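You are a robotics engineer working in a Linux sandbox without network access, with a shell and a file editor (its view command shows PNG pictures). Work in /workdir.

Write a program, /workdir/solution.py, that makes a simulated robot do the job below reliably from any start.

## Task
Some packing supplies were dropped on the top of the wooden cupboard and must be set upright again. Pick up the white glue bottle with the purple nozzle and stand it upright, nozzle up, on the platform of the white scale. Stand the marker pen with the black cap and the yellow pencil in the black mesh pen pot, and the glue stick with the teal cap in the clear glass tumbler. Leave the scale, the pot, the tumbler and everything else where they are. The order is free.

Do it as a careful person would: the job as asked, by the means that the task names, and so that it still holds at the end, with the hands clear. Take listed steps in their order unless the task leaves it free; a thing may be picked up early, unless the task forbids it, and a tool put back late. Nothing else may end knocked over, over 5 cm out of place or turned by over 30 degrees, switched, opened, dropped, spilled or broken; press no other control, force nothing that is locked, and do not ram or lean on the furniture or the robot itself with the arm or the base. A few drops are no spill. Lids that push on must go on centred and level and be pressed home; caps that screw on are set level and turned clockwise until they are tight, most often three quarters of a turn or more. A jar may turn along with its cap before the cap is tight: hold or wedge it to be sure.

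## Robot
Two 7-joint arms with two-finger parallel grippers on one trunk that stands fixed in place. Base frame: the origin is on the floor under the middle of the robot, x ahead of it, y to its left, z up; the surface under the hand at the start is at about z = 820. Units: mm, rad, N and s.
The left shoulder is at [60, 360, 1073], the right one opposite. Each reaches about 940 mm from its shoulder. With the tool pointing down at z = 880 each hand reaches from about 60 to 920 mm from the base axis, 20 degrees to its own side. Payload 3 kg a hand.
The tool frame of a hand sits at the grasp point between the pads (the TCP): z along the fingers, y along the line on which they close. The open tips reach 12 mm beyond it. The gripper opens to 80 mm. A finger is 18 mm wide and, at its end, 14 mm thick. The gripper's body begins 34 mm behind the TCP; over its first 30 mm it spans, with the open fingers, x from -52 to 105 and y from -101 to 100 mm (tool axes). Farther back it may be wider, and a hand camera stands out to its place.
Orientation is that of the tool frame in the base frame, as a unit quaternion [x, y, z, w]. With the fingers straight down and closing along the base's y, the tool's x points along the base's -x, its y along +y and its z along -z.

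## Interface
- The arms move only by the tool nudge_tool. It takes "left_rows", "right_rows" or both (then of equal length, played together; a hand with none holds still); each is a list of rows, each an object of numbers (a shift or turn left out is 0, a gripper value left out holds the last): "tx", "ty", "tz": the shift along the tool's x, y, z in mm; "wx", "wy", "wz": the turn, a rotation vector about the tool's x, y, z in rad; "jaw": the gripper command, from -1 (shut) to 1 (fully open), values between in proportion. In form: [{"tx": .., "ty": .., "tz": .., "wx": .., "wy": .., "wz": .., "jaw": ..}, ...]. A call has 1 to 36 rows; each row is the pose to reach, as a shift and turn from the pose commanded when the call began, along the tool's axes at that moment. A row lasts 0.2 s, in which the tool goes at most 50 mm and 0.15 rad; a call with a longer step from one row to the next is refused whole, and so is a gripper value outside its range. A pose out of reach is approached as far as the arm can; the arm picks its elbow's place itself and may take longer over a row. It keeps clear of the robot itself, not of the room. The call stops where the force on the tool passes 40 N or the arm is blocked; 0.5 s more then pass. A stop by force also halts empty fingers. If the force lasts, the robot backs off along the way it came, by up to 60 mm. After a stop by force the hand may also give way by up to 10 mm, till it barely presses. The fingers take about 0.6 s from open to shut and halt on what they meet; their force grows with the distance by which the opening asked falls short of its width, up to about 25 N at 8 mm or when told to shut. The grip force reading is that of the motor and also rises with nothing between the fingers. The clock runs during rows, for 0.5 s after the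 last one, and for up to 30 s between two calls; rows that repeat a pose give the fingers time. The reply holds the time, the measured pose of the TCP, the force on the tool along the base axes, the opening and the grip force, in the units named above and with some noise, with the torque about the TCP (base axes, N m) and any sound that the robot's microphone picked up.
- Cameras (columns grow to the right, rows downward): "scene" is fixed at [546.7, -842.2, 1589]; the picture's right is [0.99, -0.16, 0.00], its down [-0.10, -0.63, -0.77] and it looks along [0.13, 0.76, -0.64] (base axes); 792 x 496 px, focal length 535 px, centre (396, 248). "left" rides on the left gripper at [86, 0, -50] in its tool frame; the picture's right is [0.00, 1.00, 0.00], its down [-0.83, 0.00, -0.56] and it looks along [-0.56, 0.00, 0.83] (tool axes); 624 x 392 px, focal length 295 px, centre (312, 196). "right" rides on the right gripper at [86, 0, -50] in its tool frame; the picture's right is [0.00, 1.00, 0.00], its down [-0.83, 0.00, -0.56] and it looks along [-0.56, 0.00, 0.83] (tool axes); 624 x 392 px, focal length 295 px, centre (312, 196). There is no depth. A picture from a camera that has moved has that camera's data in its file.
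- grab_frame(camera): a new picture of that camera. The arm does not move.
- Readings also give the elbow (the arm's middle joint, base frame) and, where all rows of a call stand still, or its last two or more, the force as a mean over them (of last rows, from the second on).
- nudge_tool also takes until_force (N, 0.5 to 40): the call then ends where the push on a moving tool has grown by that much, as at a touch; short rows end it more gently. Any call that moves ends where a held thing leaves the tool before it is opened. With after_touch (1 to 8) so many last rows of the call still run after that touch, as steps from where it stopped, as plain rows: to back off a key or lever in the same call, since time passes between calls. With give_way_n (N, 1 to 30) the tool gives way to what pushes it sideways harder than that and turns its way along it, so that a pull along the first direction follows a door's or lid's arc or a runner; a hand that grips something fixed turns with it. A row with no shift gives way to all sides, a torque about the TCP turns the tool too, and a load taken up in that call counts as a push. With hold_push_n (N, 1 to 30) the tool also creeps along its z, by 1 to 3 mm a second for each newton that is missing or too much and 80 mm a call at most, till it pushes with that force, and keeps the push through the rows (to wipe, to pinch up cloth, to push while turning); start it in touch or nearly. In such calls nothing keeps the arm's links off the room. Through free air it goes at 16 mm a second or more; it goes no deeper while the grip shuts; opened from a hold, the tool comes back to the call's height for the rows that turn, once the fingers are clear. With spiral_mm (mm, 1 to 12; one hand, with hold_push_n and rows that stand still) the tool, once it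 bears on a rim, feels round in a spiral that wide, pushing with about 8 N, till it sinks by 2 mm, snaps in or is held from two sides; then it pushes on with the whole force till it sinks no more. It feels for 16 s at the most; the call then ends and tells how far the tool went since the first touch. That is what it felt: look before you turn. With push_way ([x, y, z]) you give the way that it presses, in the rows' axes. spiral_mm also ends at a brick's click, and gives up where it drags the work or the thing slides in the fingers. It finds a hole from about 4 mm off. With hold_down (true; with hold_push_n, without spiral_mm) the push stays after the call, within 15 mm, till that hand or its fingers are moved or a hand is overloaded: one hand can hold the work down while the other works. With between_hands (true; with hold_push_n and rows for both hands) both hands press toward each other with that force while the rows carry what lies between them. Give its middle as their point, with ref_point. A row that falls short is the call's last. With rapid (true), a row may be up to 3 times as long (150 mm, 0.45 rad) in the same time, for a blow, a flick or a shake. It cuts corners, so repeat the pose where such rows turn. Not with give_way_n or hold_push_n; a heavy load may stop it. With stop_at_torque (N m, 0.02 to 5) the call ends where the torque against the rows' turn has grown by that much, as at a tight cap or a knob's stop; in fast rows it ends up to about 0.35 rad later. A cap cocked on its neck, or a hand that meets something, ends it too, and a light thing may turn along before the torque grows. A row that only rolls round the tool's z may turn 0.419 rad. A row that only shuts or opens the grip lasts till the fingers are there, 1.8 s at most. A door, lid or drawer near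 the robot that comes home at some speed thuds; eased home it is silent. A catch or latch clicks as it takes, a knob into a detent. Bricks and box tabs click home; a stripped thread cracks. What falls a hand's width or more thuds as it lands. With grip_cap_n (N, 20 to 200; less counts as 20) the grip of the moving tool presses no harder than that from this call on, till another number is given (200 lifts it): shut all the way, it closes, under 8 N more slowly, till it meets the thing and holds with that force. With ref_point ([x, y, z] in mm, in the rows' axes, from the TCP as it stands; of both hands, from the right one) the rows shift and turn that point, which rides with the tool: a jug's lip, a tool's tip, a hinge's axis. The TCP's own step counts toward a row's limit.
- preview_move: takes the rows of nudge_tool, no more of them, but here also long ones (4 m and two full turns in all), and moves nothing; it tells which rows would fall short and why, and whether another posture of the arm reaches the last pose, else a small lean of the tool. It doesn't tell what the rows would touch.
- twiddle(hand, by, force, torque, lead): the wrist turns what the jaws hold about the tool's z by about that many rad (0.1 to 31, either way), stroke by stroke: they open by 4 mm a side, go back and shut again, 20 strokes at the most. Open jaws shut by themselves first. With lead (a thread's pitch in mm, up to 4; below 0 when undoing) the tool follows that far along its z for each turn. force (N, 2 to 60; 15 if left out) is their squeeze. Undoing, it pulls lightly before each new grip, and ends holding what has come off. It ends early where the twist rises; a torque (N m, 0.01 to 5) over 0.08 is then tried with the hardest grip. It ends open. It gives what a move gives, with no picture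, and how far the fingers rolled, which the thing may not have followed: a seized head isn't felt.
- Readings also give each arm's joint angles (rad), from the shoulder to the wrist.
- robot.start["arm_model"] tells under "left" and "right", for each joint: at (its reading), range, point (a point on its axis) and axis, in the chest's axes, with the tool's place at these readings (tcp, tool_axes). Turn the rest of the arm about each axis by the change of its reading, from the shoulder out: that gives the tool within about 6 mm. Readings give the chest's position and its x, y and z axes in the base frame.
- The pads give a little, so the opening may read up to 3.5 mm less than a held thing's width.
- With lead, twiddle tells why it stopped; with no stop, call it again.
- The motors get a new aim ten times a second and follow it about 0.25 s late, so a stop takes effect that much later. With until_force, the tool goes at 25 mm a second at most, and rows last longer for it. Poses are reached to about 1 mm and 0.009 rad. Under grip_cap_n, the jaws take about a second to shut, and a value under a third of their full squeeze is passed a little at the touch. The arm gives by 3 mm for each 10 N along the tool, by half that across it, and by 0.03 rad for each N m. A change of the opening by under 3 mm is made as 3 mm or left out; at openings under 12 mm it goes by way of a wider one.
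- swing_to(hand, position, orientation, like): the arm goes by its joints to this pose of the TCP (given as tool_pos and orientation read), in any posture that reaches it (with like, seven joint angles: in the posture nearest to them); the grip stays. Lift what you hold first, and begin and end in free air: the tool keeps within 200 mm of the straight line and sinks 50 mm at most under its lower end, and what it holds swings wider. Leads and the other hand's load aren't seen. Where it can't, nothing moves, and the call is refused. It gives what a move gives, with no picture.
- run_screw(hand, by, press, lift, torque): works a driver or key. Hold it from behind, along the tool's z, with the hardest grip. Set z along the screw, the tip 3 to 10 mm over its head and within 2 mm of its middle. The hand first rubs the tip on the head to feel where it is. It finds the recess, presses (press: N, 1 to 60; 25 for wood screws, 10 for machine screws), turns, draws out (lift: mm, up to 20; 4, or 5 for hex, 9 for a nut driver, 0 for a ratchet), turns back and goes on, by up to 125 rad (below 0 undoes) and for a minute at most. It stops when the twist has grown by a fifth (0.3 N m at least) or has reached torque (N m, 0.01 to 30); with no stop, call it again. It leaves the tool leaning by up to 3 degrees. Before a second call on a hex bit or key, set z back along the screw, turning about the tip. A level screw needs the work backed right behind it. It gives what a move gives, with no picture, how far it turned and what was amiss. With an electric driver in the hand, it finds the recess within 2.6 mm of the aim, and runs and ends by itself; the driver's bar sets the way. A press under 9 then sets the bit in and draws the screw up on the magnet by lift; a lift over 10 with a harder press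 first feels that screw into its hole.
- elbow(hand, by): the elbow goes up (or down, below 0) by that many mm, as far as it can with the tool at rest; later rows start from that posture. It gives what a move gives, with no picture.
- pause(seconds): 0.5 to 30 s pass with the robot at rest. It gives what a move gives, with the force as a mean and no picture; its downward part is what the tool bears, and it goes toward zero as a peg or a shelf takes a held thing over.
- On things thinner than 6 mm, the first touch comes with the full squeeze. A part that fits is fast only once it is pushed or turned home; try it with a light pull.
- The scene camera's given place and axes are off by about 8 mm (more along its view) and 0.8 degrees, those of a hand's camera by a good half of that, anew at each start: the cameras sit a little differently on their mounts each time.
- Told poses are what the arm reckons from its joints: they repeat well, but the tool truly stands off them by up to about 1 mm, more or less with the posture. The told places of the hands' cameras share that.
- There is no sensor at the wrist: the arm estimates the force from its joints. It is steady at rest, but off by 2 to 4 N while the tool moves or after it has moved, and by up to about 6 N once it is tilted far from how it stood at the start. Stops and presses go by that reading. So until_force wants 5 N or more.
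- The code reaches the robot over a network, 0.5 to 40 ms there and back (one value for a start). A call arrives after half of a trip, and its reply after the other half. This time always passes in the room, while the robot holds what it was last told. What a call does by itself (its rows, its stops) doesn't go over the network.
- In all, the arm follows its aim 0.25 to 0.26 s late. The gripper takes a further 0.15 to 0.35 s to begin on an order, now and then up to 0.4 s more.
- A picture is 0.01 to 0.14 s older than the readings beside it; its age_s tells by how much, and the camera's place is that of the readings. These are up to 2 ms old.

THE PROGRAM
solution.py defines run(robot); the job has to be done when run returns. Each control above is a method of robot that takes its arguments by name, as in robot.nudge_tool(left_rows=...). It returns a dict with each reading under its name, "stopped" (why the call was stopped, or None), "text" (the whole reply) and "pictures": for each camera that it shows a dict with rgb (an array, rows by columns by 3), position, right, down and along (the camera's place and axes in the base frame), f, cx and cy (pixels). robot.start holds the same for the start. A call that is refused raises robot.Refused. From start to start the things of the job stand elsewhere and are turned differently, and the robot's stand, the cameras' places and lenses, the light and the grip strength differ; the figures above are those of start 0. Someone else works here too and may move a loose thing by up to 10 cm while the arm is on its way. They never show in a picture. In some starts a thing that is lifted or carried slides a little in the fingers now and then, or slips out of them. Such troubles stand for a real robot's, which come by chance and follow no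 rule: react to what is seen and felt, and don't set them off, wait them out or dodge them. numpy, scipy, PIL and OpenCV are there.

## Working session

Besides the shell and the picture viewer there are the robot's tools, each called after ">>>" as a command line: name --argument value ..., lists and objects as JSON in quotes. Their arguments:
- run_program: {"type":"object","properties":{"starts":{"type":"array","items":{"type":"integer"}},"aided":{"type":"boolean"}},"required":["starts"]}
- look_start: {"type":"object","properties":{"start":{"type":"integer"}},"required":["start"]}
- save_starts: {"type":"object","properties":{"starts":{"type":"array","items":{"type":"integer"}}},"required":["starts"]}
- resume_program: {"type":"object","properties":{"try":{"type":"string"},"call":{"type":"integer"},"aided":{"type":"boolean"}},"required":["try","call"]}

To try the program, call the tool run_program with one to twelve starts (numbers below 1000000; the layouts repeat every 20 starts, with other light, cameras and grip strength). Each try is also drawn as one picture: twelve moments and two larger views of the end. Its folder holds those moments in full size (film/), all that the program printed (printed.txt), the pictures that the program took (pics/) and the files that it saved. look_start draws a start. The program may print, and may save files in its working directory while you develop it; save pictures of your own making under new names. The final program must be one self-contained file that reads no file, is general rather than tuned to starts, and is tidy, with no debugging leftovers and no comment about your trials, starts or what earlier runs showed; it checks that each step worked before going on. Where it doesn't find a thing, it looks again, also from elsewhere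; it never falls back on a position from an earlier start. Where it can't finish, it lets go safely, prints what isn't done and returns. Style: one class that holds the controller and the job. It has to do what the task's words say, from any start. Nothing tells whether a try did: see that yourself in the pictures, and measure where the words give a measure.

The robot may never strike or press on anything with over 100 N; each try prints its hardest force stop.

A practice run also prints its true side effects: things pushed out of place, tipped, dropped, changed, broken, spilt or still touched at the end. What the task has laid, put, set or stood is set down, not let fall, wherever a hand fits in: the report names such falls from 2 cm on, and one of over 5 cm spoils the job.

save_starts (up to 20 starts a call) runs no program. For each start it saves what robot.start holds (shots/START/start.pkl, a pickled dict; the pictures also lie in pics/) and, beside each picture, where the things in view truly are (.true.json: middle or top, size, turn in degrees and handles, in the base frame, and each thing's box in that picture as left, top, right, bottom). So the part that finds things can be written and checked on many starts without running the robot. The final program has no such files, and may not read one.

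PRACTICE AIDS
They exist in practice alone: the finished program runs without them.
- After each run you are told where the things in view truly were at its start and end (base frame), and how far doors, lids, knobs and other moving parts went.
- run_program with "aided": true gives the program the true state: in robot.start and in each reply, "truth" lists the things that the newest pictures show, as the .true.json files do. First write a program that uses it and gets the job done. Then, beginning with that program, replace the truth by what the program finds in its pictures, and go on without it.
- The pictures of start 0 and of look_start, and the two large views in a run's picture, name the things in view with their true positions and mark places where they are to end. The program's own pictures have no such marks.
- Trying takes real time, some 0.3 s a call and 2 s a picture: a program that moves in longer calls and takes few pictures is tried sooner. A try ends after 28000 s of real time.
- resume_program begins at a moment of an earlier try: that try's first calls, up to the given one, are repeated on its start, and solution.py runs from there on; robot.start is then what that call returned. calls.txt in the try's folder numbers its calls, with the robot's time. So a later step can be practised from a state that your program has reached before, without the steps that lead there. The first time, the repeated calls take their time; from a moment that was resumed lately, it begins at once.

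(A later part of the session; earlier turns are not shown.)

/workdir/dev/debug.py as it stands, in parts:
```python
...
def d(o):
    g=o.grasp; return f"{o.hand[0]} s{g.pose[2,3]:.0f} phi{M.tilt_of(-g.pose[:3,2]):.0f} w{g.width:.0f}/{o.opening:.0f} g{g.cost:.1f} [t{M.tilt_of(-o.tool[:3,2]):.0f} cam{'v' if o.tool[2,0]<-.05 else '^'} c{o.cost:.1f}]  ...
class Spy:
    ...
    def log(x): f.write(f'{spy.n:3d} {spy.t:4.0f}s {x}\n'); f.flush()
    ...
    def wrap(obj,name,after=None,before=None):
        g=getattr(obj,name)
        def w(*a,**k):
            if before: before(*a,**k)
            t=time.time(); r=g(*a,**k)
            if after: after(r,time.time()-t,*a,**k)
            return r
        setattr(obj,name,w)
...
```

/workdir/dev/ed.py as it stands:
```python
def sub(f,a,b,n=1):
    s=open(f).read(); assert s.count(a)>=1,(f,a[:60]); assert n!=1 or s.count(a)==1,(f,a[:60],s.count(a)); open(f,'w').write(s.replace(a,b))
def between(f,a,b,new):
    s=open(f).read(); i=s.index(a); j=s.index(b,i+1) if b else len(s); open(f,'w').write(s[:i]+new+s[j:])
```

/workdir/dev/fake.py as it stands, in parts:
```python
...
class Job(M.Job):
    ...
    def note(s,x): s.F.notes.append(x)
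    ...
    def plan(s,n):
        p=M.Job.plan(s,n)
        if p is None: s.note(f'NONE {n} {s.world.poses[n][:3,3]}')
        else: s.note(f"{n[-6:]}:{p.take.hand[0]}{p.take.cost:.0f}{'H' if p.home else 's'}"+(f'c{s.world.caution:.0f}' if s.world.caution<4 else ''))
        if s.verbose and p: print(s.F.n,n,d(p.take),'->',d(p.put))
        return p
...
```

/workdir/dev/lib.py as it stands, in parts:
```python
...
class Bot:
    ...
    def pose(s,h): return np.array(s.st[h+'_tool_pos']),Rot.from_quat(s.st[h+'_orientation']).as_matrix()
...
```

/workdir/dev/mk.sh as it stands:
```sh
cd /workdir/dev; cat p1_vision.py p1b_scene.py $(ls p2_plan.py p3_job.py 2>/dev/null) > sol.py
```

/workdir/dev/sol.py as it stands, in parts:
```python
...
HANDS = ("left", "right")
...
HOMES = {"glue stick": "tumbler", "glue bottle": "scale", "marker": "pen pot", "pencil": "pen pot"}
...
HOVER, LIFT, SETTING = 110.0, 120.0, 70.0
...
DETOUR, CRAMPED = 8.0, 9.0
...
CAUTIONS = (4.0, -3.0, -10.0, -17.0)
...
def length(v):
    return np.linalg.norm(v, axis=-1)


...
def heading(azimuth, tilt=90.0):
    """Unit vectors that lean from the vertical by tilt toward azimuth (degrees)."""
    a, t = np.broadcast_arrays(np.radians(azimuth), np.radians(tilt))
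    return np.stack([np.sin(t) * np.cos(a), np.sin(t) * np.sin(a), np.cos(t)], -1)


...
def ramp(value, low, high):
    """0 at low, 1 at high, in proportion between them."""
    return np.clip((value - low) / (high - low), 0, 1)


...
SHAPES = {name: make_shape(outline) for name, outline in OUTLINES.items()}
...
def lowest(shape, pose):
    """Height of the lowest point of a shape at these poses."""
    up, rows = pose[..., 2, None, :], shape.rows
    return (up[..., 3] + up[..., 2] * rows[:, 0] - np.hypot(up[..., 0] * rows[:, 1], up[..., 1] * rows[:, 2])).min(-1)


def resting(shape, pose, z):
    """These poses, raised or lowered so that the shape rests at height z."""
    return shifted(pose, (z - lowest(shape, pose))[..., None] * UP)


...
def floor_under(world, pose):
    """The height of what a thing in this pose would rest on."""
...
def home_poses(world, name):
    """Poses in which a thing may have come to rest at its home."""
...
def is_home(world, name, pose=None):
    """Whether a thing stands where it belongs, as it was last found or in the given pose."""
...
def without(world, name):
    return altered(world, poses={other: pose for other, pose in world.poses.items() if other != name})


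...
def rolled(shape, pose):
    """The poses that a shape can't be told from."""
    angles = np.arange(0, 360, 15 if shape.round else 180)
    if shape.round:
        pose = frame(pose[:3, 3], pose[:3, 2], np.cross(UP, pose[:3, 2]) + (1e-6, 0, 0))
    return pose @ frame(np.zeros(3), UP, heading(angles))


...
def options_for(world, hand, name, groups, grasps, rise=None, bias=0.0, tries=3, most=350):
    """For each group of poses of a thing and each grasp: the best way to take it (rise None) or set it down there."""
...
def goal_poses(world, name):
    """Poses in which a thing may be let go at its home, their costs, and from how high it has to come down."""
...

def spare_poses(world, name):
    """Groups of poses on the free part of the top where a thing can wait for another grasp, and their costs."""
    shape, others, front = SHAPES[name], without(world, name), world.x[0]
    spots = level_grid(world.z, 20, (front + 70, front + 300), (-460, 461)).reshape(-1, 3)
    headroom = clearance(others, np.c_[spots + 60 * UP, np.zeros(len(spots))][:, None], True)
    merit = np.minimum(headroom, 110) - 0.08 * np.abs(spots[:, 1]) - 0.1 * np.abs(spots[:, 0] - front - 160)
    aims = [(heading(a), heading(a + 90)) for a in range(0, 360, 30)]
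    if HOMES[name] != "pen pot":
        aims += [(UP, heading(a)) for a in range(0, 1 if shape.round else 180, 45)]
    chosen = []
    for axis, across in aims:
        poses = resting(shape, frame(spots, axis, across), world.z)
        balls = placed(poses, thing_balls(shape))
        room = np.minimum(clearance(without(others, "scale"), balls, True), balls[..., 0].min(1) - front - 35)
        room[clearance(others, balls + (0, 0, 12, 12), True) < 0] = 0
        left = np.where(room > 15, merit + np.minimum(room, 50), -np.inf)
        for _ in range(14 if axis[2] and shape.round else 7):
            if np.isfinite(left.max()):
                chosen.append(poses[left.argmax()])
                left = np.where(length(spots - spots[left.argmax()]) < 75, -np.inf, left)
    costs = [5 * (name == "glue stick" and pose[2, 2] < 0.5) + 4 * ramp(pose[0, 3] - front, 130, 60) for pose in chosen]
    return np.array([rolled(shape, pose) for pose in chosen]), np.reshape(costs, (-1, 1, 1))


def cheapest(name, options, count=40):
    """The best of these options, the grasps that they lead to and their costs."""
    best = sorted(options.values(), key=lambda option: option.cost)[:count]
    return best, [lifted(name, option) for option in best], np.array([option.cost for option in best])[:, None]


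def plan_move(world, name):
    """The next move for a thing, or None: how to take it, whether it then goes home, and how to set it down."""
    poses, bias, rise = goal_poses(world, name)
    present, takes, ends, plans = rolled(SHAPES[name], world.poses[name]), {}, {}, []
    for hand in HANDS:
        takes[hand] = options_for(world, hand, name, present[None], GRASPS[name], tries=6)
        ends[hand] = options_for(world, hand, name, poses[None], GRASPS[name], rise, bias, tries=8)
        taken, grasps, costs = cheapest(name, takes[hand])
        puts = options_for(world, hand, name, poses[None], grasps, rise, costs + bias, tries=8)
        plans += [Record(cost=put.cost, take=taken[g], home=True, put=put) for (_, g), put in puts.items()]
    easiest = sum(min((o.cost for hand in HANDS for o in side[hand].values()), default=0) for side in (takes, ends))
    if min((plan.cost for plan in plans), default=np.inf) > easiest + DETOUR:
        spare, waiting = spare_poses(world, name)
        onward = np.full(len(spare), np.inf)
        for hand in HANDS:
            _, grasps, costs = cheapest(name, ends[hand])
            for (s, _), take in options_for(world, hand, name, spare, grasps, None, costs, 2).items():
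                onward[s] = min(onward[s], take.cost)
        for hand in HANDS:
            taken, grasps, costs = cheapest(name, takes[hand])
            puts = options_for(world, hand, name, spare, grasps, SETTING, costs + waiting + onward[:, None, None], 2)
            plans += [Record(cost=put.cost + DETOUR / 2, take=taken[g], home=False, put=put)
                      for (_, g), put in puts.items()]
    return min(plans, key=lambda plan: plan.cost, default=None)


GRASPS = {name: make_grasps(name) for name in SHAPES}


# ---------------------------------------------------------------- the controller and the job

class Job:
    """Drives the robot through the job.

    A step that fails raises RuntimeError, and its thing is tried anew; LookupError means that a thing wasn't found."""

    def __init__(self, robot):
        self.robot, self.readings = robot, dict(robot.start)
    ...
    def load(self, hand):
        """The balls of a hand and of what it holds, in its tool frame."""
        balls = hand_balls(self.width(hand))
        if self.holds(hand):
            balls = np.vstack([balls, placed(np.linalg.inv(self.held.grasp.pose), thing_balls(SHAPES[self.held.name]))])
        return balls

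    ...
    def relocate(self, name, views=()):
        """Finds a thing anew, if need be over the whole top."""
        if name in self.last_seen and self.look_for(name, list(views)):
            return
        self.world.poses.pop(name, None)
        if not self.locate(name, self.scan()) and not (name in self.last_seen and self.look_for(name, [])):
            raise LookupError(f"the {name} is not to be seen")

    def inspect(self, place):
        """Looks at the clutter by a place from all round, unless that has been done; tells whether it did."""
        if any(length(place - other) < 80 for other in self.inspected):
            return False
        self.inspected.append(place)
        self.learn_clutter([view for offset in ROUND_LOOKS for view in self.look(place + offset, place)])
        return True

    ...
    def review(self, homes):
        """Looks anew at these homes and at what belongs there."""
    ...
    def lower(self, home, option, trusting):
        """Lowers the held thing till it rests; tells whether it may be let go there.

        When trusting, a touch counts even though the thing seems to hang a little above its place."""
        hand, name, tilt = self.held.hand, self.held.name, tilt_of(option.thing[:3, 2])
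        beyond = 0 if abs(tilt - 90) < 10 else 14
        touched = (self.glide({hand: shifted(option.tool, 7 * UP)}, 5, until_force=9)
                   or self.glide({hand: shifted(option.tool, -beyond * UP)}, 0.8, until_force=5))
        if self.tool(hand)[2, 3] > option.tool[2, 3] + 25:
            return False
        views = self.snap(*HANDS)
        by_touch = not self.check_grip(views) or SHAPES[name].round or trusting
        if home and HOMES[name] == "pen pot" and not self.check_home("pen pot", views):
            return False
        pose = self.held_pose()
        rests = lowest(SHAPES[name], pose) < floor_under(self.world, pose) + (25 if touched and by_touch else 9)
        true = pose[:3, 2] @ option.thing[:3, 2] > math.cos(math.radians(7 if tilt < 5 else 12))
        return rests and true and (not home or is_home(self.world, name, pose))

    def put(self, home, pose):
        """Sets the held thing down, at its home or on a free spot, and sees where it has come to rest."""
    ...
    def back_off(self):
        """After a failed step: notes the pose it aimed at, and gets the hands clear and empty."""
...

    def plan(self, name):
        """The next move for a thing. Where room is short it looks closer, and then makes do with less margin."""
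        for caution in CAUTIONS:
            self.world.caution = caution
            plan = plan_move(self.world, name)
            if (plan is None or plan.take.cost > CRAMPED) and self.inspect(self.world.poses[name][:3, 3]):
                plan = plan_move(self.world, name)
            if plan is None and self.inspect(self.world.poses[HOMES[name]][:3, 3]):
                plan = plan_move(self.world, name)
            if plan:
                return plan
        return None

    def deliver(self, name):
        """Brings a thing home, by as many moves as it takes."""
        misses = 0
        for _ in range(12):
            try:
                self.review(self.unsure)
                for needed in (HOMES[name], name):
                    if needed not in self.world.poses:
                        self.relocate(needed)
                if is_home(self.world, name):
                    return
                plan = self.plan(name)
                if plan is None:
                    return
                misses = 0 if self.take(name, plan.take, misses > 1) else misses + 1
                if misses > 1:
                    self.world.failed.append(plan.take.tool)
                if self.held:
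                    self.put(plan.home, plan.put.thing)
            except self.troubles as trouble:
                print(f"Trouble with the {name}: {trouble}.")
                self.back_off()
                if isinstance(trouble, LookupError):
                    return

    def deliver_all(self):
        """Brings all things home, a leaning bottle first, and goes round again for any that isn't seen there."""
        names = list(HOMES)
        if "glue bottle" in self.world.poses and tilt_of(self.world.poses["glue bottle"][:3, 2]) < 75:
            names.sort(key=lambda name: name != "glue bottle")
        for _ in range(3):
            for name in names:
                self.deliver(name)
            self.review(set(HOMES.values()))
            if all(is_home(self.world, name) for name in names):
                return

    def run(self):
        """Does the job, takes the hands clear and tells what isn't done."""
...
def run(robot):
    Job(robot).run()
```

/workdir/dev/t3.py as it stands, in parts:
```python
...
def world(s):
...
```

```bash
cd /workdir/dev; cat debug.py | head -80; cat lg.py; cat ed.py; ls ../runs | tail -15; sed -n 1,60p p1_vision.py
```

```text
"""dev wrapper: logs steps (vs truth when aided) to log.txt, views to views.pkl"""
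import time,pickle,traceback,numpy as np,sol as M
from scipy.spatial.transform import Rotation as Rot
np.set_printoptions(precision=1,suppress=True,linewidth=220)
NAMES={'glue stick':'glue stick','glue bottle':'craft glue bottle','marker':'marker pen','pencil':'pencil','scale':'kitchen scale','pen pot':'pen pot','tumbler':'tumbler'}
def d(o):
    g=o.grasp; return f"{o.hand[0]} s{g.pose[2,3]:.0f} phi{M.tilt_of(-g.pose[:3,2]):.0f} w{g.width:.0f}/{o.opening:.0f} g{g.cost:.1f} [t{M.tilt_of(-o.tool[:3,2]):.0f} cam{'v' if o.tool[2,0]<-.05 else '^'} c{o.cost:.1f}] @{o.thing[:3,3]}"
class Spy:
    def __init__(s,robot,log):
        s.r=robot; s.start=robot.start; s.Refused=robot.Refused; s.log=log; s.n=0; s.truth={}; s.t=0; s.fresh=set(); s.pic=None; s.J=None; s.rel=None
        s.note(robot.start)
    def note(s,r):
        s.fresh=set()
        for t in r.get('truth') or []:
            o=s.truth.get(t['name']); s.truth[t['name']]=t; s.fresh.add(t['name'])
            if o and 'centre' in t and 'centre' in o and s.J:
                dd=np.array(t['centre'])-o['centre']; h=s.J.held and NAMES[s.J.held.name]==t['name']
                if not h and (np.abs(dd).max()>1.5 or abs(t.get('tilt',0)-o.get('tilt',0))>2) and 'card' not in t['name']: s.log(f"   TRUE {t['name']} moved {dd} to {t['centre']} tilt {t.get('tilt')}")
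                if h:
                    hand=s.J.held.hand
                    if hand+'_tool_pos' in r:
                        rel=Rot.from_quat(r[hand+'_orientation']).inv().apply(np.array(t['centre'])-r[hand+'_tool_pos'])
                        if s.rel is None or np.abs(rel-s.rel).max()>2.5: s.log(f"   INHAND {rel} w{r[hand+'_width']} g{r[hand+'_grip_force']} z{t['centre'][2]}"); s.rel=rel
        if s.J and not s.J.held: s.rel=None
        s.t=r.get('t',s.t)
    def __getattr__(s,name):
        def f(**k):
            s.n+=1
            try: r=getattr(s.r,name)(**k)
            except s.Refused as e:
                s.log(f"   REFUSED {name} {e} {k if name=='swing_to' else ''} from {s.J.world.postures}".replace('\n',' ')); raise
            s.note(r)
            if name=='grab_frame': s.pic=r['pictures'][k['camera']]
            h=k.get('hand') or ('left' if 'left_rows' in k else 'right')
            if r.get('stopped'): s.log(f"   stop[{name}] {r['stopped'][24:200]} F{r[h+'_contact_force']} z{r[h+'_tool_pos'][2]}")
            for l in r['text'].split('\n'):
                if any(w in l for w in('short','sound','heard','out of reach','microphone')): s.log('   TEXT '+l[:160])
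            if name=='swing_to':
                e=np.abs(np.array(r[h+'_joint angles'])-k['like']).max()
                if e>0.15: s.log(f'   swing posture off {e:.2f}')
            return r
        return f
def run(robot,body=None):
    f=open('log.txt','w'); t0=time.time(); store=open('views.pkl','wb'); count=[0]
    def log(x): f.write(f'{spy.n:3d} {spy.t:4.0f}s {x}\n'); f.flush()
    spy=Spy(robot,log); J=M.Job(spy); J.log=log; J.spy=spy; spy.J=J
    def wrap(obj,name,after=None,before=None):
        g=getattr(obj,name)
        def w(*a,**k):
            if before: before(*a,**k)
            t=time.time(); r=g(*a,**k)
            if after: after(r,time.time()-t,*a,**k)
            return r
        setattr(obj,name,w)
    def err(name,P):
        t=spy.truth.get(NAMES[name])
        if not t: return ''
        return f" err{P[:3,3][:3 if name in M.SHAPES else 2]-t['centre'][:3 if name in M.SHAPES else 2]} tt{t['tilt']}"
    def mv(r,dt,pic,hand):
        r.id=count[0]; count[0]+=1; r.pic=pic
    wrap(M,'make_view',mv)
    def sn(r,dt,*h):
        for v in r:
            pickle.dump(('view',v.id,dict(pic=v.pic,hand=v.hand,robot=v.robot,mount=J.mounts[v.hand],cast=J.casts.get(v.hand),truth=dict(spy.truth),n=spy.n)),store)
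        store.flush()
    wrap(J,'snap',sn)
    def light(): return M.Record(**{k:(dict(v) if k in('poses','postures') else v) for k,v in vars(J.world).items() if k!='clutter'})
    def fd(r,dt,world,name,views,x,y):
        ids=[v.id for v in views]; P,q=r
        log(f" find {name} v{ids if len(ids)<5 else len(ids)} q{q:.2f} {P[:3,3]} t{M.tilt_of(P[:3,2]):.0f}{err(name,P)} ({dt:.1f}s)")
        pickle.dump(('find',spy.n,dict(world=light(),name=name,ids=ids,x=x,y=y,result=r,held=J.held and (J.held.name,J.held_pose()))),store)
    wrap(M,'find',fd)
    pre={}
    def cg0(views): pre['p']=J.held_pose(); pickle.dump(('grip',spy.n,dict(held=J.held,tool=J.tool(J.held.hand),ids=[v.id for v in views])),store)
    def cg(r,dt,views):
        P=J.held_pose(); a=np.degrees(np.arccos(np.clip(P[:3,2]@pre['p'][:3,2],-1,1)))
        q=M.fit(M.SHAPES[J.held.name],P,views,M.loose(1e-3,1e-5),True,(3,))[1]
        log(f" grip v{[v.id for v in views]} ok=True q{q:.2f} moved{(P-pre['p'])[:3,3]} {a:.1f}deg tilt{M.tilt_of(P[:3,2]):.0f}{err(J.held.name,P)} w{J.width(J.held.hand)} ({dt:.1f}s)")
    wrap(J,'check_grip',cg,cg0)
    def pm(r,dt,world,name):
"""compact log: lg.py RUN [from [to]] ; hides good finds unless -a"""
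import sys,re,glob
a=[x for x in sys.argv[1:] if x!='-a']; lo=int(a[1]) if len(a)>1 else 0; hi=int(a[2]) if len(a)>2 else 1e9
for l in open(sorted(glob.glob('/workdir/runs/'+a[0]+'*'))[0]+'/log.txt'):
    l=l.rstrip(); m=re.match(r'\s*(\d+) ',l)
    if m and not lo<=int(m[1])<=hi: continue
    if '-a' not in sys.argv:
        e=re.search(r'err\[([^\]]*)\]',l); q=re.search(r' q(\d\.\d+)',l)
        if e and max(abs(float(x)) for x in e[1].split())<4.5:
            if ' find ' in l and float(q[1])>(0.25 if 'pot' in l else .18 if 'tumbler' in l else .6): continue
            if ' grip ' in l and 'ok=True' in l and float(re.search(r'([\d.]+)deg',l)[1])<4: continue
        if any(w in l for w in(' room z','take -> True','lower -> True',' put HOME',' put stage',' watch d')): continue
        if 'changed by as much' in l and ' F[' in l: l=l[:10]+' touch '+l[l.index(' F['):]
    l=re.sub(r'\(\d+\.\ds\)','',l); l=re.sub(r'\[ +','[',l); l=re.sub(r'(\d)\.( |\])',r'\1\2',l); l=re.sub(r'(\d\d\d)\.\d',r'\1',l); l=re.sub(' +',' ',l).replace('glue ','')
    print(l[:190])
def sub(f,a,b,n=1):
    s=open(f).read(); assert s.count(a)>=1,(f,a[:60]); assert n!=1 or s.count(a)==1,(f,a[:60],s.count(a)); open(f,'w').write(s.replace(a,b))
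def between(f,a,b,new):
    s=open(f).read(); i=s.index(a); j=s.index(b,i+1) if b else len(s); open(f,'w').write(s[:i]+new+s[j:])
023_start254
023_start259
024_start261
024_start262
024_start263
024_start266
024_start267
024_start269
024_start271
024_start272
024_start275
024_start276
024_start277
024_start278
025_start266
"""Stands the glue bottle on the scale, the marker and the pencil in the pen pot and the glue stick in the tumbler.

The hand cameras survey the cupboard's top. They are calibrated on its grain, the things of the job are found by their
colours and outlines, and whatever else stands there is mapped as clutter to keep clear of. Each thing is then taken
with a grasp that also suits its home, if need be by way of a free spot, lowered till it touches and let go. It is
looked at before it is gripped, while it is held and after it is let go, and a step that fails is planned anew.

Lengths are in mm and poses are 4x4 matrices in the base frame. A thing's z axis runs from its foot to its head.
"world" is what is known so far: the top's height and ranges (z, x, y), the things' poses, the distance to the clutter,
the arms and their postures. A "view" is a picture with its camera's pose; a thing's "home" is where it is to stand.
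"""
import math
from contextlib import suppress
from types import SimpleNamespace as Record

import cv2
import numpy as np
from scipy import ndimage
from scipy.sparse.csgraph import dijkstra
from scipy.spatial.distance import cdist
from scipy.spatial.transform import Rotation

HANDS = ("left", "right")
OTHER = {"left": "right", "right": "left"}
SIDE = {"left": 1, "right": -1}
UP = np.array([0.0, 0.0, 1.0])

# The layers of a view's tones: colour classes, then light and tint. Tints are logarithms of red and blue over green.
WHITE, BLACK, PURPLE, TEAL, YELLOW, WOOD, PLAIN, GREY, LIGHT, RED, BLUE = range(11)
WOOD_TINT, TONE_UNIT = np.array([0.29, -0.32]), np.float32(4000)
# The space ahead of the robot that is mapped, and the size of its cells.
ROOM_X, ROOM_Y, ROOM_HEIGHT, CELL = (440, 1160), (-920, 1040), 434, 7.0

# Outlines from foot to head: place along the axis, half width, half thickness, colour from there on.
OUTLINES = {
    "glue stick": [(-48.5, 12.2, 12.2, WHITE), (-31.4, 12.2, 12.2, TEAL), (-28.4, 12.2, 12.2, WHITE),
                   (13, 12.2, 12.2, TEAL), (48.5, 12, 12, TEAL)],
    "glue bottle": [(-87.5, 30, 18, WHITE), (-82, 33, 21, WHITE), (4, 33, 21, WHITE), (12, 31.5, 20.3, WHITE),
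                    (20, 27.3, 18.5, WHITE), (42.5, 12.5, 12.5, WHITE), (46, 12.5, 12.5, PURPLE),
                    (46.5, 14.2, 14.2, PURPLE), (61, 14.2, 14.2, PURPLE), (65, 7, 7, PURPLE), (87.5, 2.8, 2.8, PURPLE)],
    "marker": [(-67.5, 8, 8, BLACK), (-59.3, 8.6, 8.6, WHITE), (18.8, 8.6, 8.6, BLACK), (58, 8.6, 8.6, BLACK),
               (67.5, 7.7, 7.7, BLACK)],
    "pencil": [(-86, 0.6, 0.6, PLAIN), (-75, 2.6, 2.6, YELLOW), (-68, 3.8, 3.8, YELLOW), (62, 3.8, 3.8, PLAIN),
               (86, 3.5, 3.5, PLAIN)],
}
CUPS = {"pen pot": Record(radius=38.5, wall=2.0, height=93.5, floor=3.0),
        "tumbler": Record(radius=38.7, wall=1.5, height=92.0, floor=11.5)}
SCALE = Record(half=np.array([110.0, 85.0]), height=18.0, pan_shift=18.0, pan_half=70.0)
HOMES = {"glue stick": "tumbler", "glue bottle": "scale", "marker": "pen pot", "pencil": "pen pot"}

# Where a thing may be held: place along its axis, roll about it, how far the tips pass the axis, cost.
HOLDS = {
    "glue stick": [(40, 0, 9.5, 3), (33, 0, 9.5, 1), (22, 0, 9.5, 0), (5, 0, 9.5, 0)],
    "glue bottle": [(along, roll, bite, cost + abs(along + 25) / 20) for along in range(-70, 1, 10)
                    for roll, bite, cost in ((0, 13, 0), (0, 9, 1), (10, 9, 3), (170, 9, 3), (90, 5, 1))]
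                   + [(54, roll, 10, 4) for roll in (0, 45, 90, 135)],
    "marker": [(along, 0, 6.5, (along / 47) ** 6) for along in (-56, -35, -12, 8, 32, 40, 46, 56)],
    "pencil": [(along, 0, 3.5, (along / 55) ** 4) for along in (-58, -40, -20, 0, 20, 38, 55, 72)],
}
# Angles between the fingers and the thing's axis.
```

```bash
cd /workdir/dev; sed -n 80,140p debug.py; cat stub.py; python lg.py 024_start266 | tail -5; ls ../runs/024_start266 ../runs/025_start266; python lg.py 025_start266 | head -90
```

```text
    def pm(r,dt,world,name):
        log(f"PLAN {name} c{world.caution:.0f}: "+('NONE' if r is None else f"{d(r.take)} -> {'HOME' if r.home else 'stage'} {d(r.put)}")+f' ({dt:.1f}s)')
        pickle.dump(('plan',spy.n,dict(world=light(),name=name)),store)
    wrap(M,'plan_move',pm)
    wrap(J,'plan_put',lambda r,dt,*a: log(f" put {'HOME' if r[0] else 'stage'} {d(r[1])} ({dt:.1f}s)"))
    def rt(r,dt,world,hand,goal,load,carrying,spread,stride):
        if r is None or len(r)>2 or dt>1.5: log(f"  route {hand} {r and len(r)} ({dt:.1f}s)")
        if r is None: pickle.dump(('route',spy.n,dict(world=light(),other=world.other,args=(hand,goal,load,carrying,spread,stride))),store)
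    wrap(M,'route',rt)
    wrap(J,'aim',lambda r,dt,w,hand,places,costs,t: None if r else log(f'  aim {hand} failed {t}'))
    def wa(r,dt,o):
        h=M.OTHER[J.held.hand]; c=(J.tool(h)@J.world.arms[h].camera)[:3,3]-o.thing[:3,3]; log(f"  watch d{M.length(c):.0f} el{90-M.tilt_of(M.unit(c)):.0f} side{abs(M.unit(c)@o.tool[:3,1]):.2f} ({dt:.1f}s)")
    wrap(J,'watch',wa)
    wrap(J,'let_go',None,lambda: log('LET GO'))
    wrap(J,'take',lambda r,dt,name,o,t: log(f' take -> {r} w{J.width(o.hand)} F{J.readings[o.hand+"_contact_force"]}'))
    wrap(M,'way_up',lambda r,dt,*a: len(r)>2 and log(f' drift {r[1]}'))
    wrap(J,'lower',lambda r,dt,home,o,t: log(f' lower -> {r} dz{J.tool(o.hand)[2,3]-o.tool[2,3]:.1f}'))
    wrap(J,'review',None,lambda h: h and log(f'REVIEW {sorted(h)}'))
    wrap(J,'check_home',lambda r,dt,n,v: r or log(f'ALARM {n}'))
    wrap(J,'learn_room',lambda r,dt,v: log(f'room z{J.world.z:.1f} {np.array(J.world.x)} {np.array(J.world.y)} ({dt:.0f}s)'))
    cams={}
    def lc(r,dt,views,afresh=False): cams.update({v.id:(v.place,v.axes) for v in views}); pickle.dump(('clutter',spy.n,dict(world=light(),held=np.packbits(J.world.clutter<=0),shape=J.world.clutter.shape,cams=cams,casts=J.casts)),store)
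    wrap(J,'learn_clutter',lc)
    wrap(J,'back_off',None,lambda: log('BACK OFF '+traceback.format_exc().strip().split('\n')[-1][:150]))
    try: (body or M.Job.run)(J)
    except Exception: log(traceback.format_exc()); print('CRASH',traceback.format_exc()[-300:])
    import resource; log(f'end real {time.time()-t0:.0f}s cpu {time.process_time():.0f} rss {resource.getrusage(0).ru_maxrss//1024}'); store.close()
import sys; sys.path.insert(0,'/workdir/dev')
from debug import run
../runs/024_start266:
calls.txt
film
film.png
pics
printed.txt
solution.py

../runs/025_start266:
calls.txt
film
film.png
log.txt
pics
printed.txt
solution.py
views.pkl
 40 50s PLAN stick c4: l s22 phi15 w24/50 g0.0 [t15 camv c2.0] @[618 593 869] -> stage l s22 phi15 w24/50 g0.0 [t15 camv c19.8] @[668 80 869] 
 53 101s drift [76.6 -64.3 27 ]
 54 101s INHAND [2.9 0.1 23.3] w24.5 g30.6 z1003
 62 123s touch F[-0.7, -2.0, 1.7] z892
 70 130s PLAN stick c4: r s40 phi45 w24/50 g3.0 [t45 cam^ c3.6] @[667 80.8 869] -> HOME r s40 phi45 w24/33 g3.0 [t45 cam^ c16.5] @[926 -393 880] 
 83 152s INHAND [-26 -0.3 31.2] w23.8 g29.4 z1004
 91 176s touch F[-0.1, -0.5, 0.7] z920
 99 183s PLAN bottle c4: r s0 phi65 w66/80 g2.2 [t25 cam^ c10.0] @[704 -348 841] -> HOME r s0 phi65 w66/80 g2.2 [t65 camv c17.2] @[713 249 926] 
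115 204s PLAN bottle c4: r s0 phi65 w66/80 g2.2 [t25 cam^ c10.0] @[704 -348 841] -> HOME r s0 phi65 w66/80 g2.2 [t65 camv c17.4] @[713 249 926] 
127 226s INHAND [-3 -0.3 6.3] w62.6 g29.2 z974
130 236s INHAND [-2.8 0.2 8.8] w62.6 g29.7 z995
133 240s find scale v[40, 41] q0.50 [698 249 820] t0 err[2 -0.5] tt0 
136 248s touch F[2.7, 2.8, 0.7] z927
140 249s TRUE craft bottle moved [1 3 0] to [715, 255, 926] tilt 0
144 254s REVIEW ['pen pot']
150 263s PLAN marker c4: l s46 phi90 w17/43 g0.9 [t0 cam^ c7.1] @[762 424 829] -> stage l s46 phi90 w17/43 g0.9 [t0 cam^ c21.8] @[668 -140 829] 
163 286s INHAND [-44.6 0.1 6.2] w19.0 g29.9 z963
163 292s route left 3 
173 308s touch F[-0.5, -0.9, 2.8] z836
177 309s TRUE marker pen moved [0 0 -2] to [669, -139, 830] tilt 1
181 314s PLAN marker c4: r s46 phi65 w17/43 g0.9 [t25 cam^ c3.0] @[669 -140 829] -> HOME r s46 phi65 w17/31 g0.9 [t57 camv c12.2] @[799 -381 891] 
194 338s INHAND [13.2 -0.8 65.1] w0.0 g23.2 z830
194 340s stop[nudge_tool] hand): the held thing left the tool; the commanded pose is now the measured one F[-0.2, 2.2, 0.0] z883
194 340s BACK OFF RuntimeError: the marker slipped out of the fingers
202 349s PLAN marker c4: r s46 phi57 w17/43 g0.9 [t33 cam^ c3.3] @[663 -137 829] -> HOME r s46 phi57 w17/31 g0.9 [t49 camv c12.0] @[799 -383 891] 
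214 370s INHAND [33.4 -1.5 31.8] w19.4 g29.9 z964
223 398s touch F[-1.3, 0.9, 0.6] z937
226 399s find pen pot v[64, 65] q0.04 [799 -383 820] t0 err[2.2 -1 ] tt0 
227 399s TRUE marker pen moved [14 -9 -2] to [810, -391, 890] tilt 69
231 404s PLAN pencil c4: r s55 phi77 w8/34 g1.0 [t13 camv c2.9] @[718 -10.1 824] -> HOME r s55 phi77 w8/34 g1.0 [t69 cam^ c13.6] @[811 -367 908] 
244 430s touch F[0.8, -1.2, 0.9] z833
246 431s TRUE pencil moved [0 1 0] to [717, -9.0, 824] tilt 19
247 433s INHAND [-51.8 0.9 22.9] w5.4 g29.6 z959
254 448s INHAND [-50.2 -0.3 25.6] w5.4 g29.8 z1031
256 458s touch F[-1.4, 1.5, 3.1] z965
259 459s find pen pot v[72, 73] q0.18 [798 -380 820] t0 err[1 1.5] tt0 
260 459s TRUE pencil moved [6 -14 -13] to [816, -381, 896] tilt 59
260 459s TRUE marker pen moved [-2 -1 -1] to [808, -392, 889] tilt 68
264 464s REVIEW ['pen pot', 'scale', 'tumbler']
285 498s end real 819s cpu 108 rss 286Traceback (most recent call last):
  File "/workdir/dev/lg.py", line 4, in <module>
    for l in open(sorted(glob.glob('/workdir/runs/'+a[0]+'*'))[0]+'/log.txt'):
             ~~~~^^^^^^^^^^^^^^^^^^^^^^^^^^^^^^^^^^^^^^^^^^^^^^^^^^^^^^^^^^^^
FileNotFoundError: [Errno 2] No such file or directory: '/workdir/runs/024_start266/log.txt'
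```

```bash
cd /workdir/dev; cp p2_plan.py bak/p2_023.py; cp p3_job.py bak/p3_023.py; cp debug.py bak/debug_023.py
cat > /tmp/e1.py <<'EOF'
from ed import *
sub('p3_job.py','''        rests = lowest(SHAPES[name], pose) < floor_under(self.world, pose) + (25 if touched and by_touch else 9)
        true = pose[:3, 2] @ option.thing[:3, 2] > math.cos(math.radians(7 if tilt < 5 else 12))
        return rests and true and (not home or is_home(self.world, name, pose))
''','''        seated = resting(SHAPES[name], pose, floor_under(self.world, pose))
        rests = pose[2, 3] - seated[2, 3] < (40 if touched and by_touch else 9)
        true = pose[:3, 2] @ option.thing[:3, 2] > math.cos(math.radians(7 if tilt < 5 else 12))
        return rests and true and (not home or is_home(self.world, name, seated))
''')
between('p3_job.py','    def plan(self, name):','    def deliver_all','''    def plan(self, name):
        """The next move toward getting a thing home, or None.

        Where room is short it looks closer, then makes do with less margin, and at last clears the way."""
        for planner in (plan_move, plan_clearing):
            for caution in CAUTIONS:
                self.world.caution = caution
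                plan = planner(self.world, name)
                if (plan is None or plan.take.cost > CRAMPED) and self.inspect(self.world.poses[name][:3, 3]):
                    plan = planner(self.world, name)
                if plan is None and self.inspect(self.world.poses[HOMES[name]][:3, 3]):
                    plan = planner(self.world, name)
                if plan:
                    return plan
        return None

    def deliver(self, name):
        """Brings a thing home, by as many moves as it takes."""
        misses, moving = 0, name
        for _ in range(12):
            try:
                self.review(self.unsure)
                for moving in (HOMES[name], moving, name):
                    if moving not in self.world.poses:
                        self.relocate(moving)
                if is_home(self.world, name):
                    return
                plan = self.plan(name)
                if plan is None:
                    return
                moving = plan.name
                misses = 0 if self.take(moving, plan.take, misses > 1) else misses + 1
                if misses > 1:
                    self.world.failed.append(plan.take.tool)
                if self.held:
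                    self.put(plan.home, plan.put.thing)
            except self.troubles as trouble:
                print(f"Trouble with the {moving}: {trouble}.")
                self.back_off()
                if isinstance(trouble, LookupError):
                    return

''')
between('p2_plan.py','def plan_move(world, name):','GRASPS = {name','''def plan_move(world, name):
    """The next move for a thing, or None: how to take it, whether it then goes home, and how to set it down."""
    poses, bias, rise = goal_poses(world, name)
    takes, ends, plans = {hand: takings(world, hand, name) for hand in HANDS}, {}, []
    for hand in HANDS:
        ends[hand] = options_for(world, hand, name, poses[None], GRASPS[name], rise, bias, tries=8)
        taken, grasps, costs = cheapest(name, takes[hand])
        puts = options_for(world, hand, name, poses[None], grasps, rise, costs + bias, tries=8)
        plans += [Record(name=name, cost=put.cost, take=taken[g], home=True, put=put) for (_, g), put in puts.items()]
    easiest = sum(min((o.cost for hand in HANDS for o in side[hand].values()), default=0) for side in (takes, ends))
    if min((plan.cost for plan in plans), default=np.inf) > easiest + DETOUR:
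        spare, waiting = spare_poses(world, name)
        onward = np.full(len(spare), np.inf)
        for hand in HANDS:
            _, grasps, costs = cheapest(name, ends[hand])
            for (s, _), take in options_for(world, hand, name, spare, grasps, None, costs, 2).items():
                onward[s] = min(onward[s], take.cost)
        plans += moves_aside(world, name, takes, spare, waiting + onward[:, None, None] + DETOUR / 2)
    return min(plans, key=lambda plan: plan.cost, default=None)


def plan_clearing(world, name):
    """A move that sets aside another thing of the job which is in the way of this one, or None."""
    ends = np.array([world.poses[end][:3, 3] for end in (name, HOMES[name])])
    apart = {other: length(world.poses[other][:3, 3] - ends).min() for other in SHAPES if other in world.poses}
    cleared = world
    for other in sorted((other for other in apart if other != name and apart[other] < 250), key=apart.get):
        cleared = without(cleared, other)
        if plan_move(cleared, name):
            spare, waiting = spare_poses(world, other)
            waiting += 20 * ramp(cdist(spare[:, 0, :3, 3], ends).min(1), 250, 150)[:, None, None]
            plans = moves_aside(world, other, {hand: takings(world, hand, other) for hand in HANDS}, spare, waiting)
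            return min(plans, key=lambda plan: plan.cost, default=None)
    return None


''')
sub('p2_plan.py','def plan_move(world, name):','''def takings(world, hand, name):
    """The ways in which a hand can take a thing from where it is."""
    return options_for(world, hand, name, rolled(SHAPES[name], world.poses[name])[None], GRASPS[name], tries=6)


def moves_aside(world, name, takes, spare, bias):
    """The moves that bring a thing, taken in one of these ways, to one of these spare poses."""
    plans = []
    for hand in HANDS:
        taken, grasps, costs = cheapest(name, takes[hand])
        puts = options_for(world, hand, name, spare, grasps, SETTING, costs + bias, 2)
        plans += [Record(name=name, cost=put.cost, take=taken[g], home=False, put=put) for (_, g), put in puts.items()]
    return plans


def plan_move(world, name):''')
EOF
PYTHONPATH=. python /tmp/e1.py; sh mk.sh; awk 'length>120' sol.py; grep -n "def ramp" -A4 p1_vision.py; grep -n "def resting" -A4 p1_vision.py; grep -n "^DETOUR\|^CAUTIONS\|CRAMPED\|^SLANTS\|^HOVER" p1_vision.py; grep -c FAIL slip1.txt
```

```text
157:def ramp(value, low, high):
158-    """0 at low, 1 at high, in proportion between them."""
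159-    return np.clip((value - low) / (high - low), 0, 1)
160-
161-
205:def resting(shape, pose, z):
206-    """These poses, raised or lowered so that the shape rests at height z."""
207-    return shifted(pose, (z - lowest(shape, pose))[..., None] * UP)
208-
209-
61:SLANTS = (0, 15, 30, 45, 57, 65, 77, 90, 105, 120)
82:HOVER, LIFT, SETTING = 110.0, 120.0, 70.0
86:DETOUR, CRAMPED = 8.0, 9.0
88:CAUTIONS = (4.0, -3.0, -10.0, -17.0)
39
```

```bash
cd /workdir/dev
cat > /tmp/e2.py <<'EOF'
from ed import *
sub('p3_job.py','''                for moving in (HOMES[name], moving, name):
                    if moving not in self.world.poses:
                        self.relocate(moving)
''','''                for needed in (HOMES[name], name, moving):
                    if needed not in self.world.poses:
                        self.relocate(needed)
''')
sub('p2_plan.py','''            spare, waiting = spare_poses(world, other)
            waiting += 20 * ramp(cdist(spare[:, 0, :3, 3], ends).min(1), 250, 150)[:, None, None]
            plans = moves_aside(world, other, {hand: takings(world, hand, other) for hand in HANDS}, spare, waiting)
''','''            takes = {hand: takings(world, hand, other) for hand in HANDS}
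            plans = moves_aside(world, other, takes, *spare_poses(world, other, ends))
''')
sub('p2_plan.py','''def spare_poses(world, name):
    """Groups of poses on the free part of the top where a thing can wait for another grasp, and their costs."""''','''def spare_poses(world, name, shunned=()):
    """Groups of poses on the free part of the top, away from shunned places, where a thing can wait; their costs."""''')
sub('p2_plan.py','''    aims = [(heading(a), heading(a + 90)) for a in range(0, 360, 30)]
''','''    for place in shunned:
        merit[length(spots - place) < 180] = -np.inf
    aims = [(heading(a), heading(a + 90)) for a in range(0, 360, 30)]
''')
sub('fake.py','''s.note(f"{n[-6:]}:{p.take''','''s.note(f"{p.name[-6:]}{'!' if p.name!=n else ''}:{p.take''')
sub('debug.py','''    wrap(M,'plan_move',pm)
''','''    wrap(M,'plan_move',pm)
    wrap(M,'plan_clearing',lambda r,dt,world,name: log(f"CLEARING for {name}: "+('NONE' if r is None else f"{r.name} {d(r.take)} -> {d(r.put)}")+f' ({dt:.1f}s)'))
''')
EOF
PYTHONPATH=. python /tmp/e2.py; sh mk.sh; awk 'length>120' sol.py; export OMP_NUM_THREADS=1
(SLIP=0.13 timeout 550 python fake.py L137 L163 > /tmp/a.txt 2>&1 &) ; SLIP=0.13 timeout 500 python fake.py L166 > /tmp/b.txt 2>&1; sleep 45; cat /tmp/a.txt /tmp/b.txt; grep "^L137\|^L163\|^L166" slip1.txt
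```

```text
L137 FAIL 113s  stick:l5s |  stick:r4H | SLIP[705. 148.]a0 | NONE glue stick [704. 147. 834.] | bottle:r5H | SLIP[ 765. -316.]a141 | bottle:r3s | bottle:r3H | marker:l5H | SLIP[727. 433.]a115 | marker:l3H | pencil:r3H | NONE glue stick [704. 147. 834.] | NONE glue stick [704. 147. 834.]
L166 ok 116s  stick:l2s | SLIP[635. -56.]a40 |  stick:l9s |  stick:r4H | SLIP[ 880. -263.]a185 |  stick:r7s | SLIP[688. -35.]a2 | pencil!:l13sc-10 |  stick:r3s | SLIP[ 639. -125.]a293 |  stick:r5H | SLIP[ 779. -204.]a298 |  stick:r8H | SLIP[711. -58.]a304 |  stick:r7sc-3 |  stick:r5H | SLIP[ 815. -245.]a91 |  stick:r4s |  stick:r4H | bottle:r11H | marker:l5s | SLIP[ 648. -148.]a178 | marker:r2H | SLIP[ 689. -134.]a179 | marker:r2H | pencil:l2s | SLIP[769. 265.]a260S | pencil:l5s | pencil:r3H
L137 FAIL 52s  stick:l5s |  stick:r4H | SLIP[705. 148.]a0 | NONE glue stick [704. 147. 834.] | bottle:r5H | SLIP[ 765. -316.]a141 | bottle:r3s | bottle:r3H | marker:l5H | SLIP[727. 433.]a115 | marker:l3H | pencil:r3H | NONE glue stick [704. 147. 834.] | NONE glue stick [704. 147. 834.]
L166 FAIL 86s  stick:l2s | SLIP[635. -56.]a40 |  stick:l9s |  stick:r4H | SLIP[ 880. -263.]a185 |  stick:r7s | SLIP[688. -35.]a2 | NONE glue stick [687. -36. 832.] | bottle:r9H | marker:l5s | marker:r4H | SLIP[ 786. -187.]a136 | marker:r2s | SLIP[ 718. -252.]a90 | marker:r3H | pencil:r12sc-10 | pencil:r3H | SLIP[ 750. -391.]a101 | pencil:r9H | NONE glue stick [687. -36. 832.] | NONE glue stick [687. -36. 832.]
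L163 FAIL 111s  stick:l2s | SLIP[814.  62.]a348 | NONE glue stick [815.  62. 833.] | bottle:r6s | bottle:l4H | marker:l3s | SLIP[812. 458.]a359 | NONE marker [813. 458. 829.] | pencil:r8H | SLIP[ 840. -110.]a233 | pencil:r14H |  stick:l4s |  stick:r5H | SLIP[1013. -327.]a70 | NONE glue stick [1012. -328.  833.] | NONE marker [813. 458. 829.] | NONE glue stick [1014. -328.  833.] | NONE marker [813. 458. 829.]
```

```bash
cd /workdir/dev; export OMP_NUM_THREADS=1
(timeout 560 python fake.py L0 L1 L2 L3 L4 L5 L6 L7 L8 L9 > /tmp/a.txt 2>&1 &) ; timeout 560 python fake.py L10 L11 L12 L13 L14 L15 L16 L17 L18 L19 > /tmp/b.txt 2>&1; sleep 15; cut -c1-200 /tmp/a.txt /tmp/b.txt
```

```text
L0 ok 50s  stick:l6s |  stick:r2H | bottle:r32H | HIT@47 8 ('swing', 'right', 69) [ 711. -346.  882.] | marker:l4s | marker:r4H | pencil:r3H
L1 ok 41s  stick:l2s |  stick:r3H | bottle:r7H | marker:l3H | pencil:l3H
L2 ok 53s  stick:l3s |  stick:r2H | bottle:r14s | bottle:l3H | marker:l3s | marker:r3H | pencil:r3H
L3 ok 43s  stick:l2s |  stick:r4H | bottle:r7s | bottle:l4H | marker:l3s | marker:r3H | pencil:r3H
L4 ok 41s  stick:l1s |  stick:r2H | bottle:r6s | bottle:l2H | marker:l3s | marker:r4H | pencil:r2H
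L5 ok 37s  stick:l4s |  stick:r4H | bottle:r12H | marker:l2s | marker:r3H | pencil:r3H
L6 ok 37s  stick:l2s |  stick:r4H | bottle:r10H | marker:l5s | marker:r3H | pencil:r3H | aimW l [ 809. -369.  958.]
L7 ok 36s  stick:l9s |  stick:r4H | bottle:r7s | bottle:l3H | marker:l3H | pencil:l3H
L8 ok 51s  stick:l3H | bottle:r19s | bottle:l2H | marker:l3s | marker:r3H | pencil:r3H
L9 ok 34s  stick:l8s |  stick:r4H | bottle:r3s | bottle:l2H | marker:l4H | pencil:l3H
L10 ok 64s bottle:r6H |  stick:l2s |  stick:r2H | marker:l2s | marker:l3H | pencil:l3H
L11 ok 37s bottle:r3s | bottle:l3H |  stick:l4H | marker:l2s | marker:r4H | pencil:r3H
L12 ok 30s bottle:r5H |  stick:l2s |  stick:r2H | marker:l2s | marker:r4H | pencil:r3H
L13 ok 40s  stick:l2s |  stick:r2H | bottle:r6s | bottle:l3H | marker:r13H | pencil:r2H
L14 ok 48s  stick:l8s |  stick:r3H | bottle:r6s | bottle:l3H | marker:l2s | marker:r4H | pencil:r3H
L15 ok 35s  stick:l2s |  stick:r2H | bottle:r6s | bottle:l3H | marker:l2s | marker:r4H | pencil:r4H
L16 ok 59s aim l [965. 288. 870.] |  stick:l11sc-10 |  stick:r2H | bottle:r11s | bottle:r2H | marker:l2s | marker:r4H | pencil:r3H
L17 ok 35s  stick:l5s |  stick:r4H | bottle:r4H | marker:l4H | pencil:l3H
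L18 ok 33s  stick:l2s |  stick:r3H | bottle:r3H | marker:l2s | marker:r3H | pencil:r3H
L19 ok 29s  stick:l1s |  stick:r3H | bottle:r6s | bottle:l5H | marker:l2s | marker:r4H | pencil:r3H
```

```bash
cd /workdir/dev; export OMP_NUM_THREADS=1
cat > /tmp/t266.py <<'EOF'
import pickle,sys,numpy as np,io,contextlib
import fake,sol as M
W=pickle.load(open('w266.pkl','rb'))
print({k:v[:3,3] for k,v in W.poses.items()})
W.failed=[]; W.other=None
for mode in (0,1):
    V=pickle.loads(pickle.dumps(W))
    if mode:
        V.poses['marker']=M.home_poses(V,'marker')[int(sys.argv[1])]; V.poses['pencil']=M.home_poses(V,'pencil')[int(sys.argv[2])]
    J=fake.Job(V,266,.3); J.run()
    print(mode,all(M.is_home(J.F.W,n) for n in M.HOMES),' | '.join(J.F.notes))
EOF
PYTHONPATH=. timeout 550 python /tmp/t266.py 11 1
```

```text
Traceback (most recent call last):
  File "/tmp/t266.py", line 2, in <module>
    import fake,sol as M
  File "/workdir/dev/fake.py", line 2, in <module>
    import sys,time,traceback,numpy as np,sol as M,common
  File "/workdir/dev/sol.py", line 16, in <module>
    import cv2
ModuleNotFoundError: No module named 'cv2'
```

```bash
cd /workdir/dev; export OMP_NUM_THREADS=1; echo "PP=$PYTHONPATH"; cp /tmp/t266.py t266.py; timeout 550 python t266.py 11 1
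```

```text
{'pen pot': array([ 797., -382.,  821.]), 'tumbler': array([ 927., -393.,  821.]), 'scale': array([696., 250., 821.]), 'glue bottle': array([ 705., -348.,  842.]), 'marker': array([762., 424., 829.]), 'pencil': array([718., -10., 824.]), 'glue stick': array([717., 468., 833.])}
0 True marker!:l10sc-17 |  stick:l10s |  stick:r4H | bottle:r9H | marker:r2s | marker:r3H | pencil:r4H
1 True pencil!:r5s |  stick:l10s |  stick:r4H | bottle:r9H | pencil:r2H
```

```bash
cd /workdir/dev; cp sol.py bak/sol_026.py; cp stub.py ../solution.py; cat an.py | head -40
```

```text
"""anomalies in logs"""
import sys,re,glob
for a in sys.argv[1:]:
  for f in sorted(glob.glob(f'../runs/{a}*/log.txt')):
    print('==',f[8:-8]); plans=[]
    for l in open(f):
        l=l.rstrip(); bad=any(w in l for w in('aim ','NONE','REFUSED','TEXT','False','LET GO','None (','Traceback','posture off','BACK','ALARM','FAKE'))
        m=re.search(r' q([\d.-]+) .*err\[([^\]]*)\]',l)
        if m:
            e=max(abs(float(x)) for x in m[2].split()); q=float(m[1]); cup='pen pot' in l or 'tumbler' in l
            lim=.3 if 'pen pot' in l else .24 if 'tumbler' in l else .55 if 'grip' in l or 'scale' in l else .66
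            bad|=e>4.5 or q<lim
        if 'TRUE' in l and any(w in l for w in('pot','tumbler','scale ','twine','stamp','water','fan','sponge','tape','pad')): bad=True
        if 'stop[' in l and 'as much as was asked' not in l and 'left the tool' not in l: bad=True
        if 'PLAN' in l and 'NONE' not in l: plans.append(re.sub(r'.*PLAN (glue )?(\w+) c(-?\d+): (\w) s(-?\d+) phi(\d+).*-> (\w).*',r'\2/\4\5,\6\7',l))
        if bad or 'end real' in l: print(l[:165])
    print(' '.join(plans))
```

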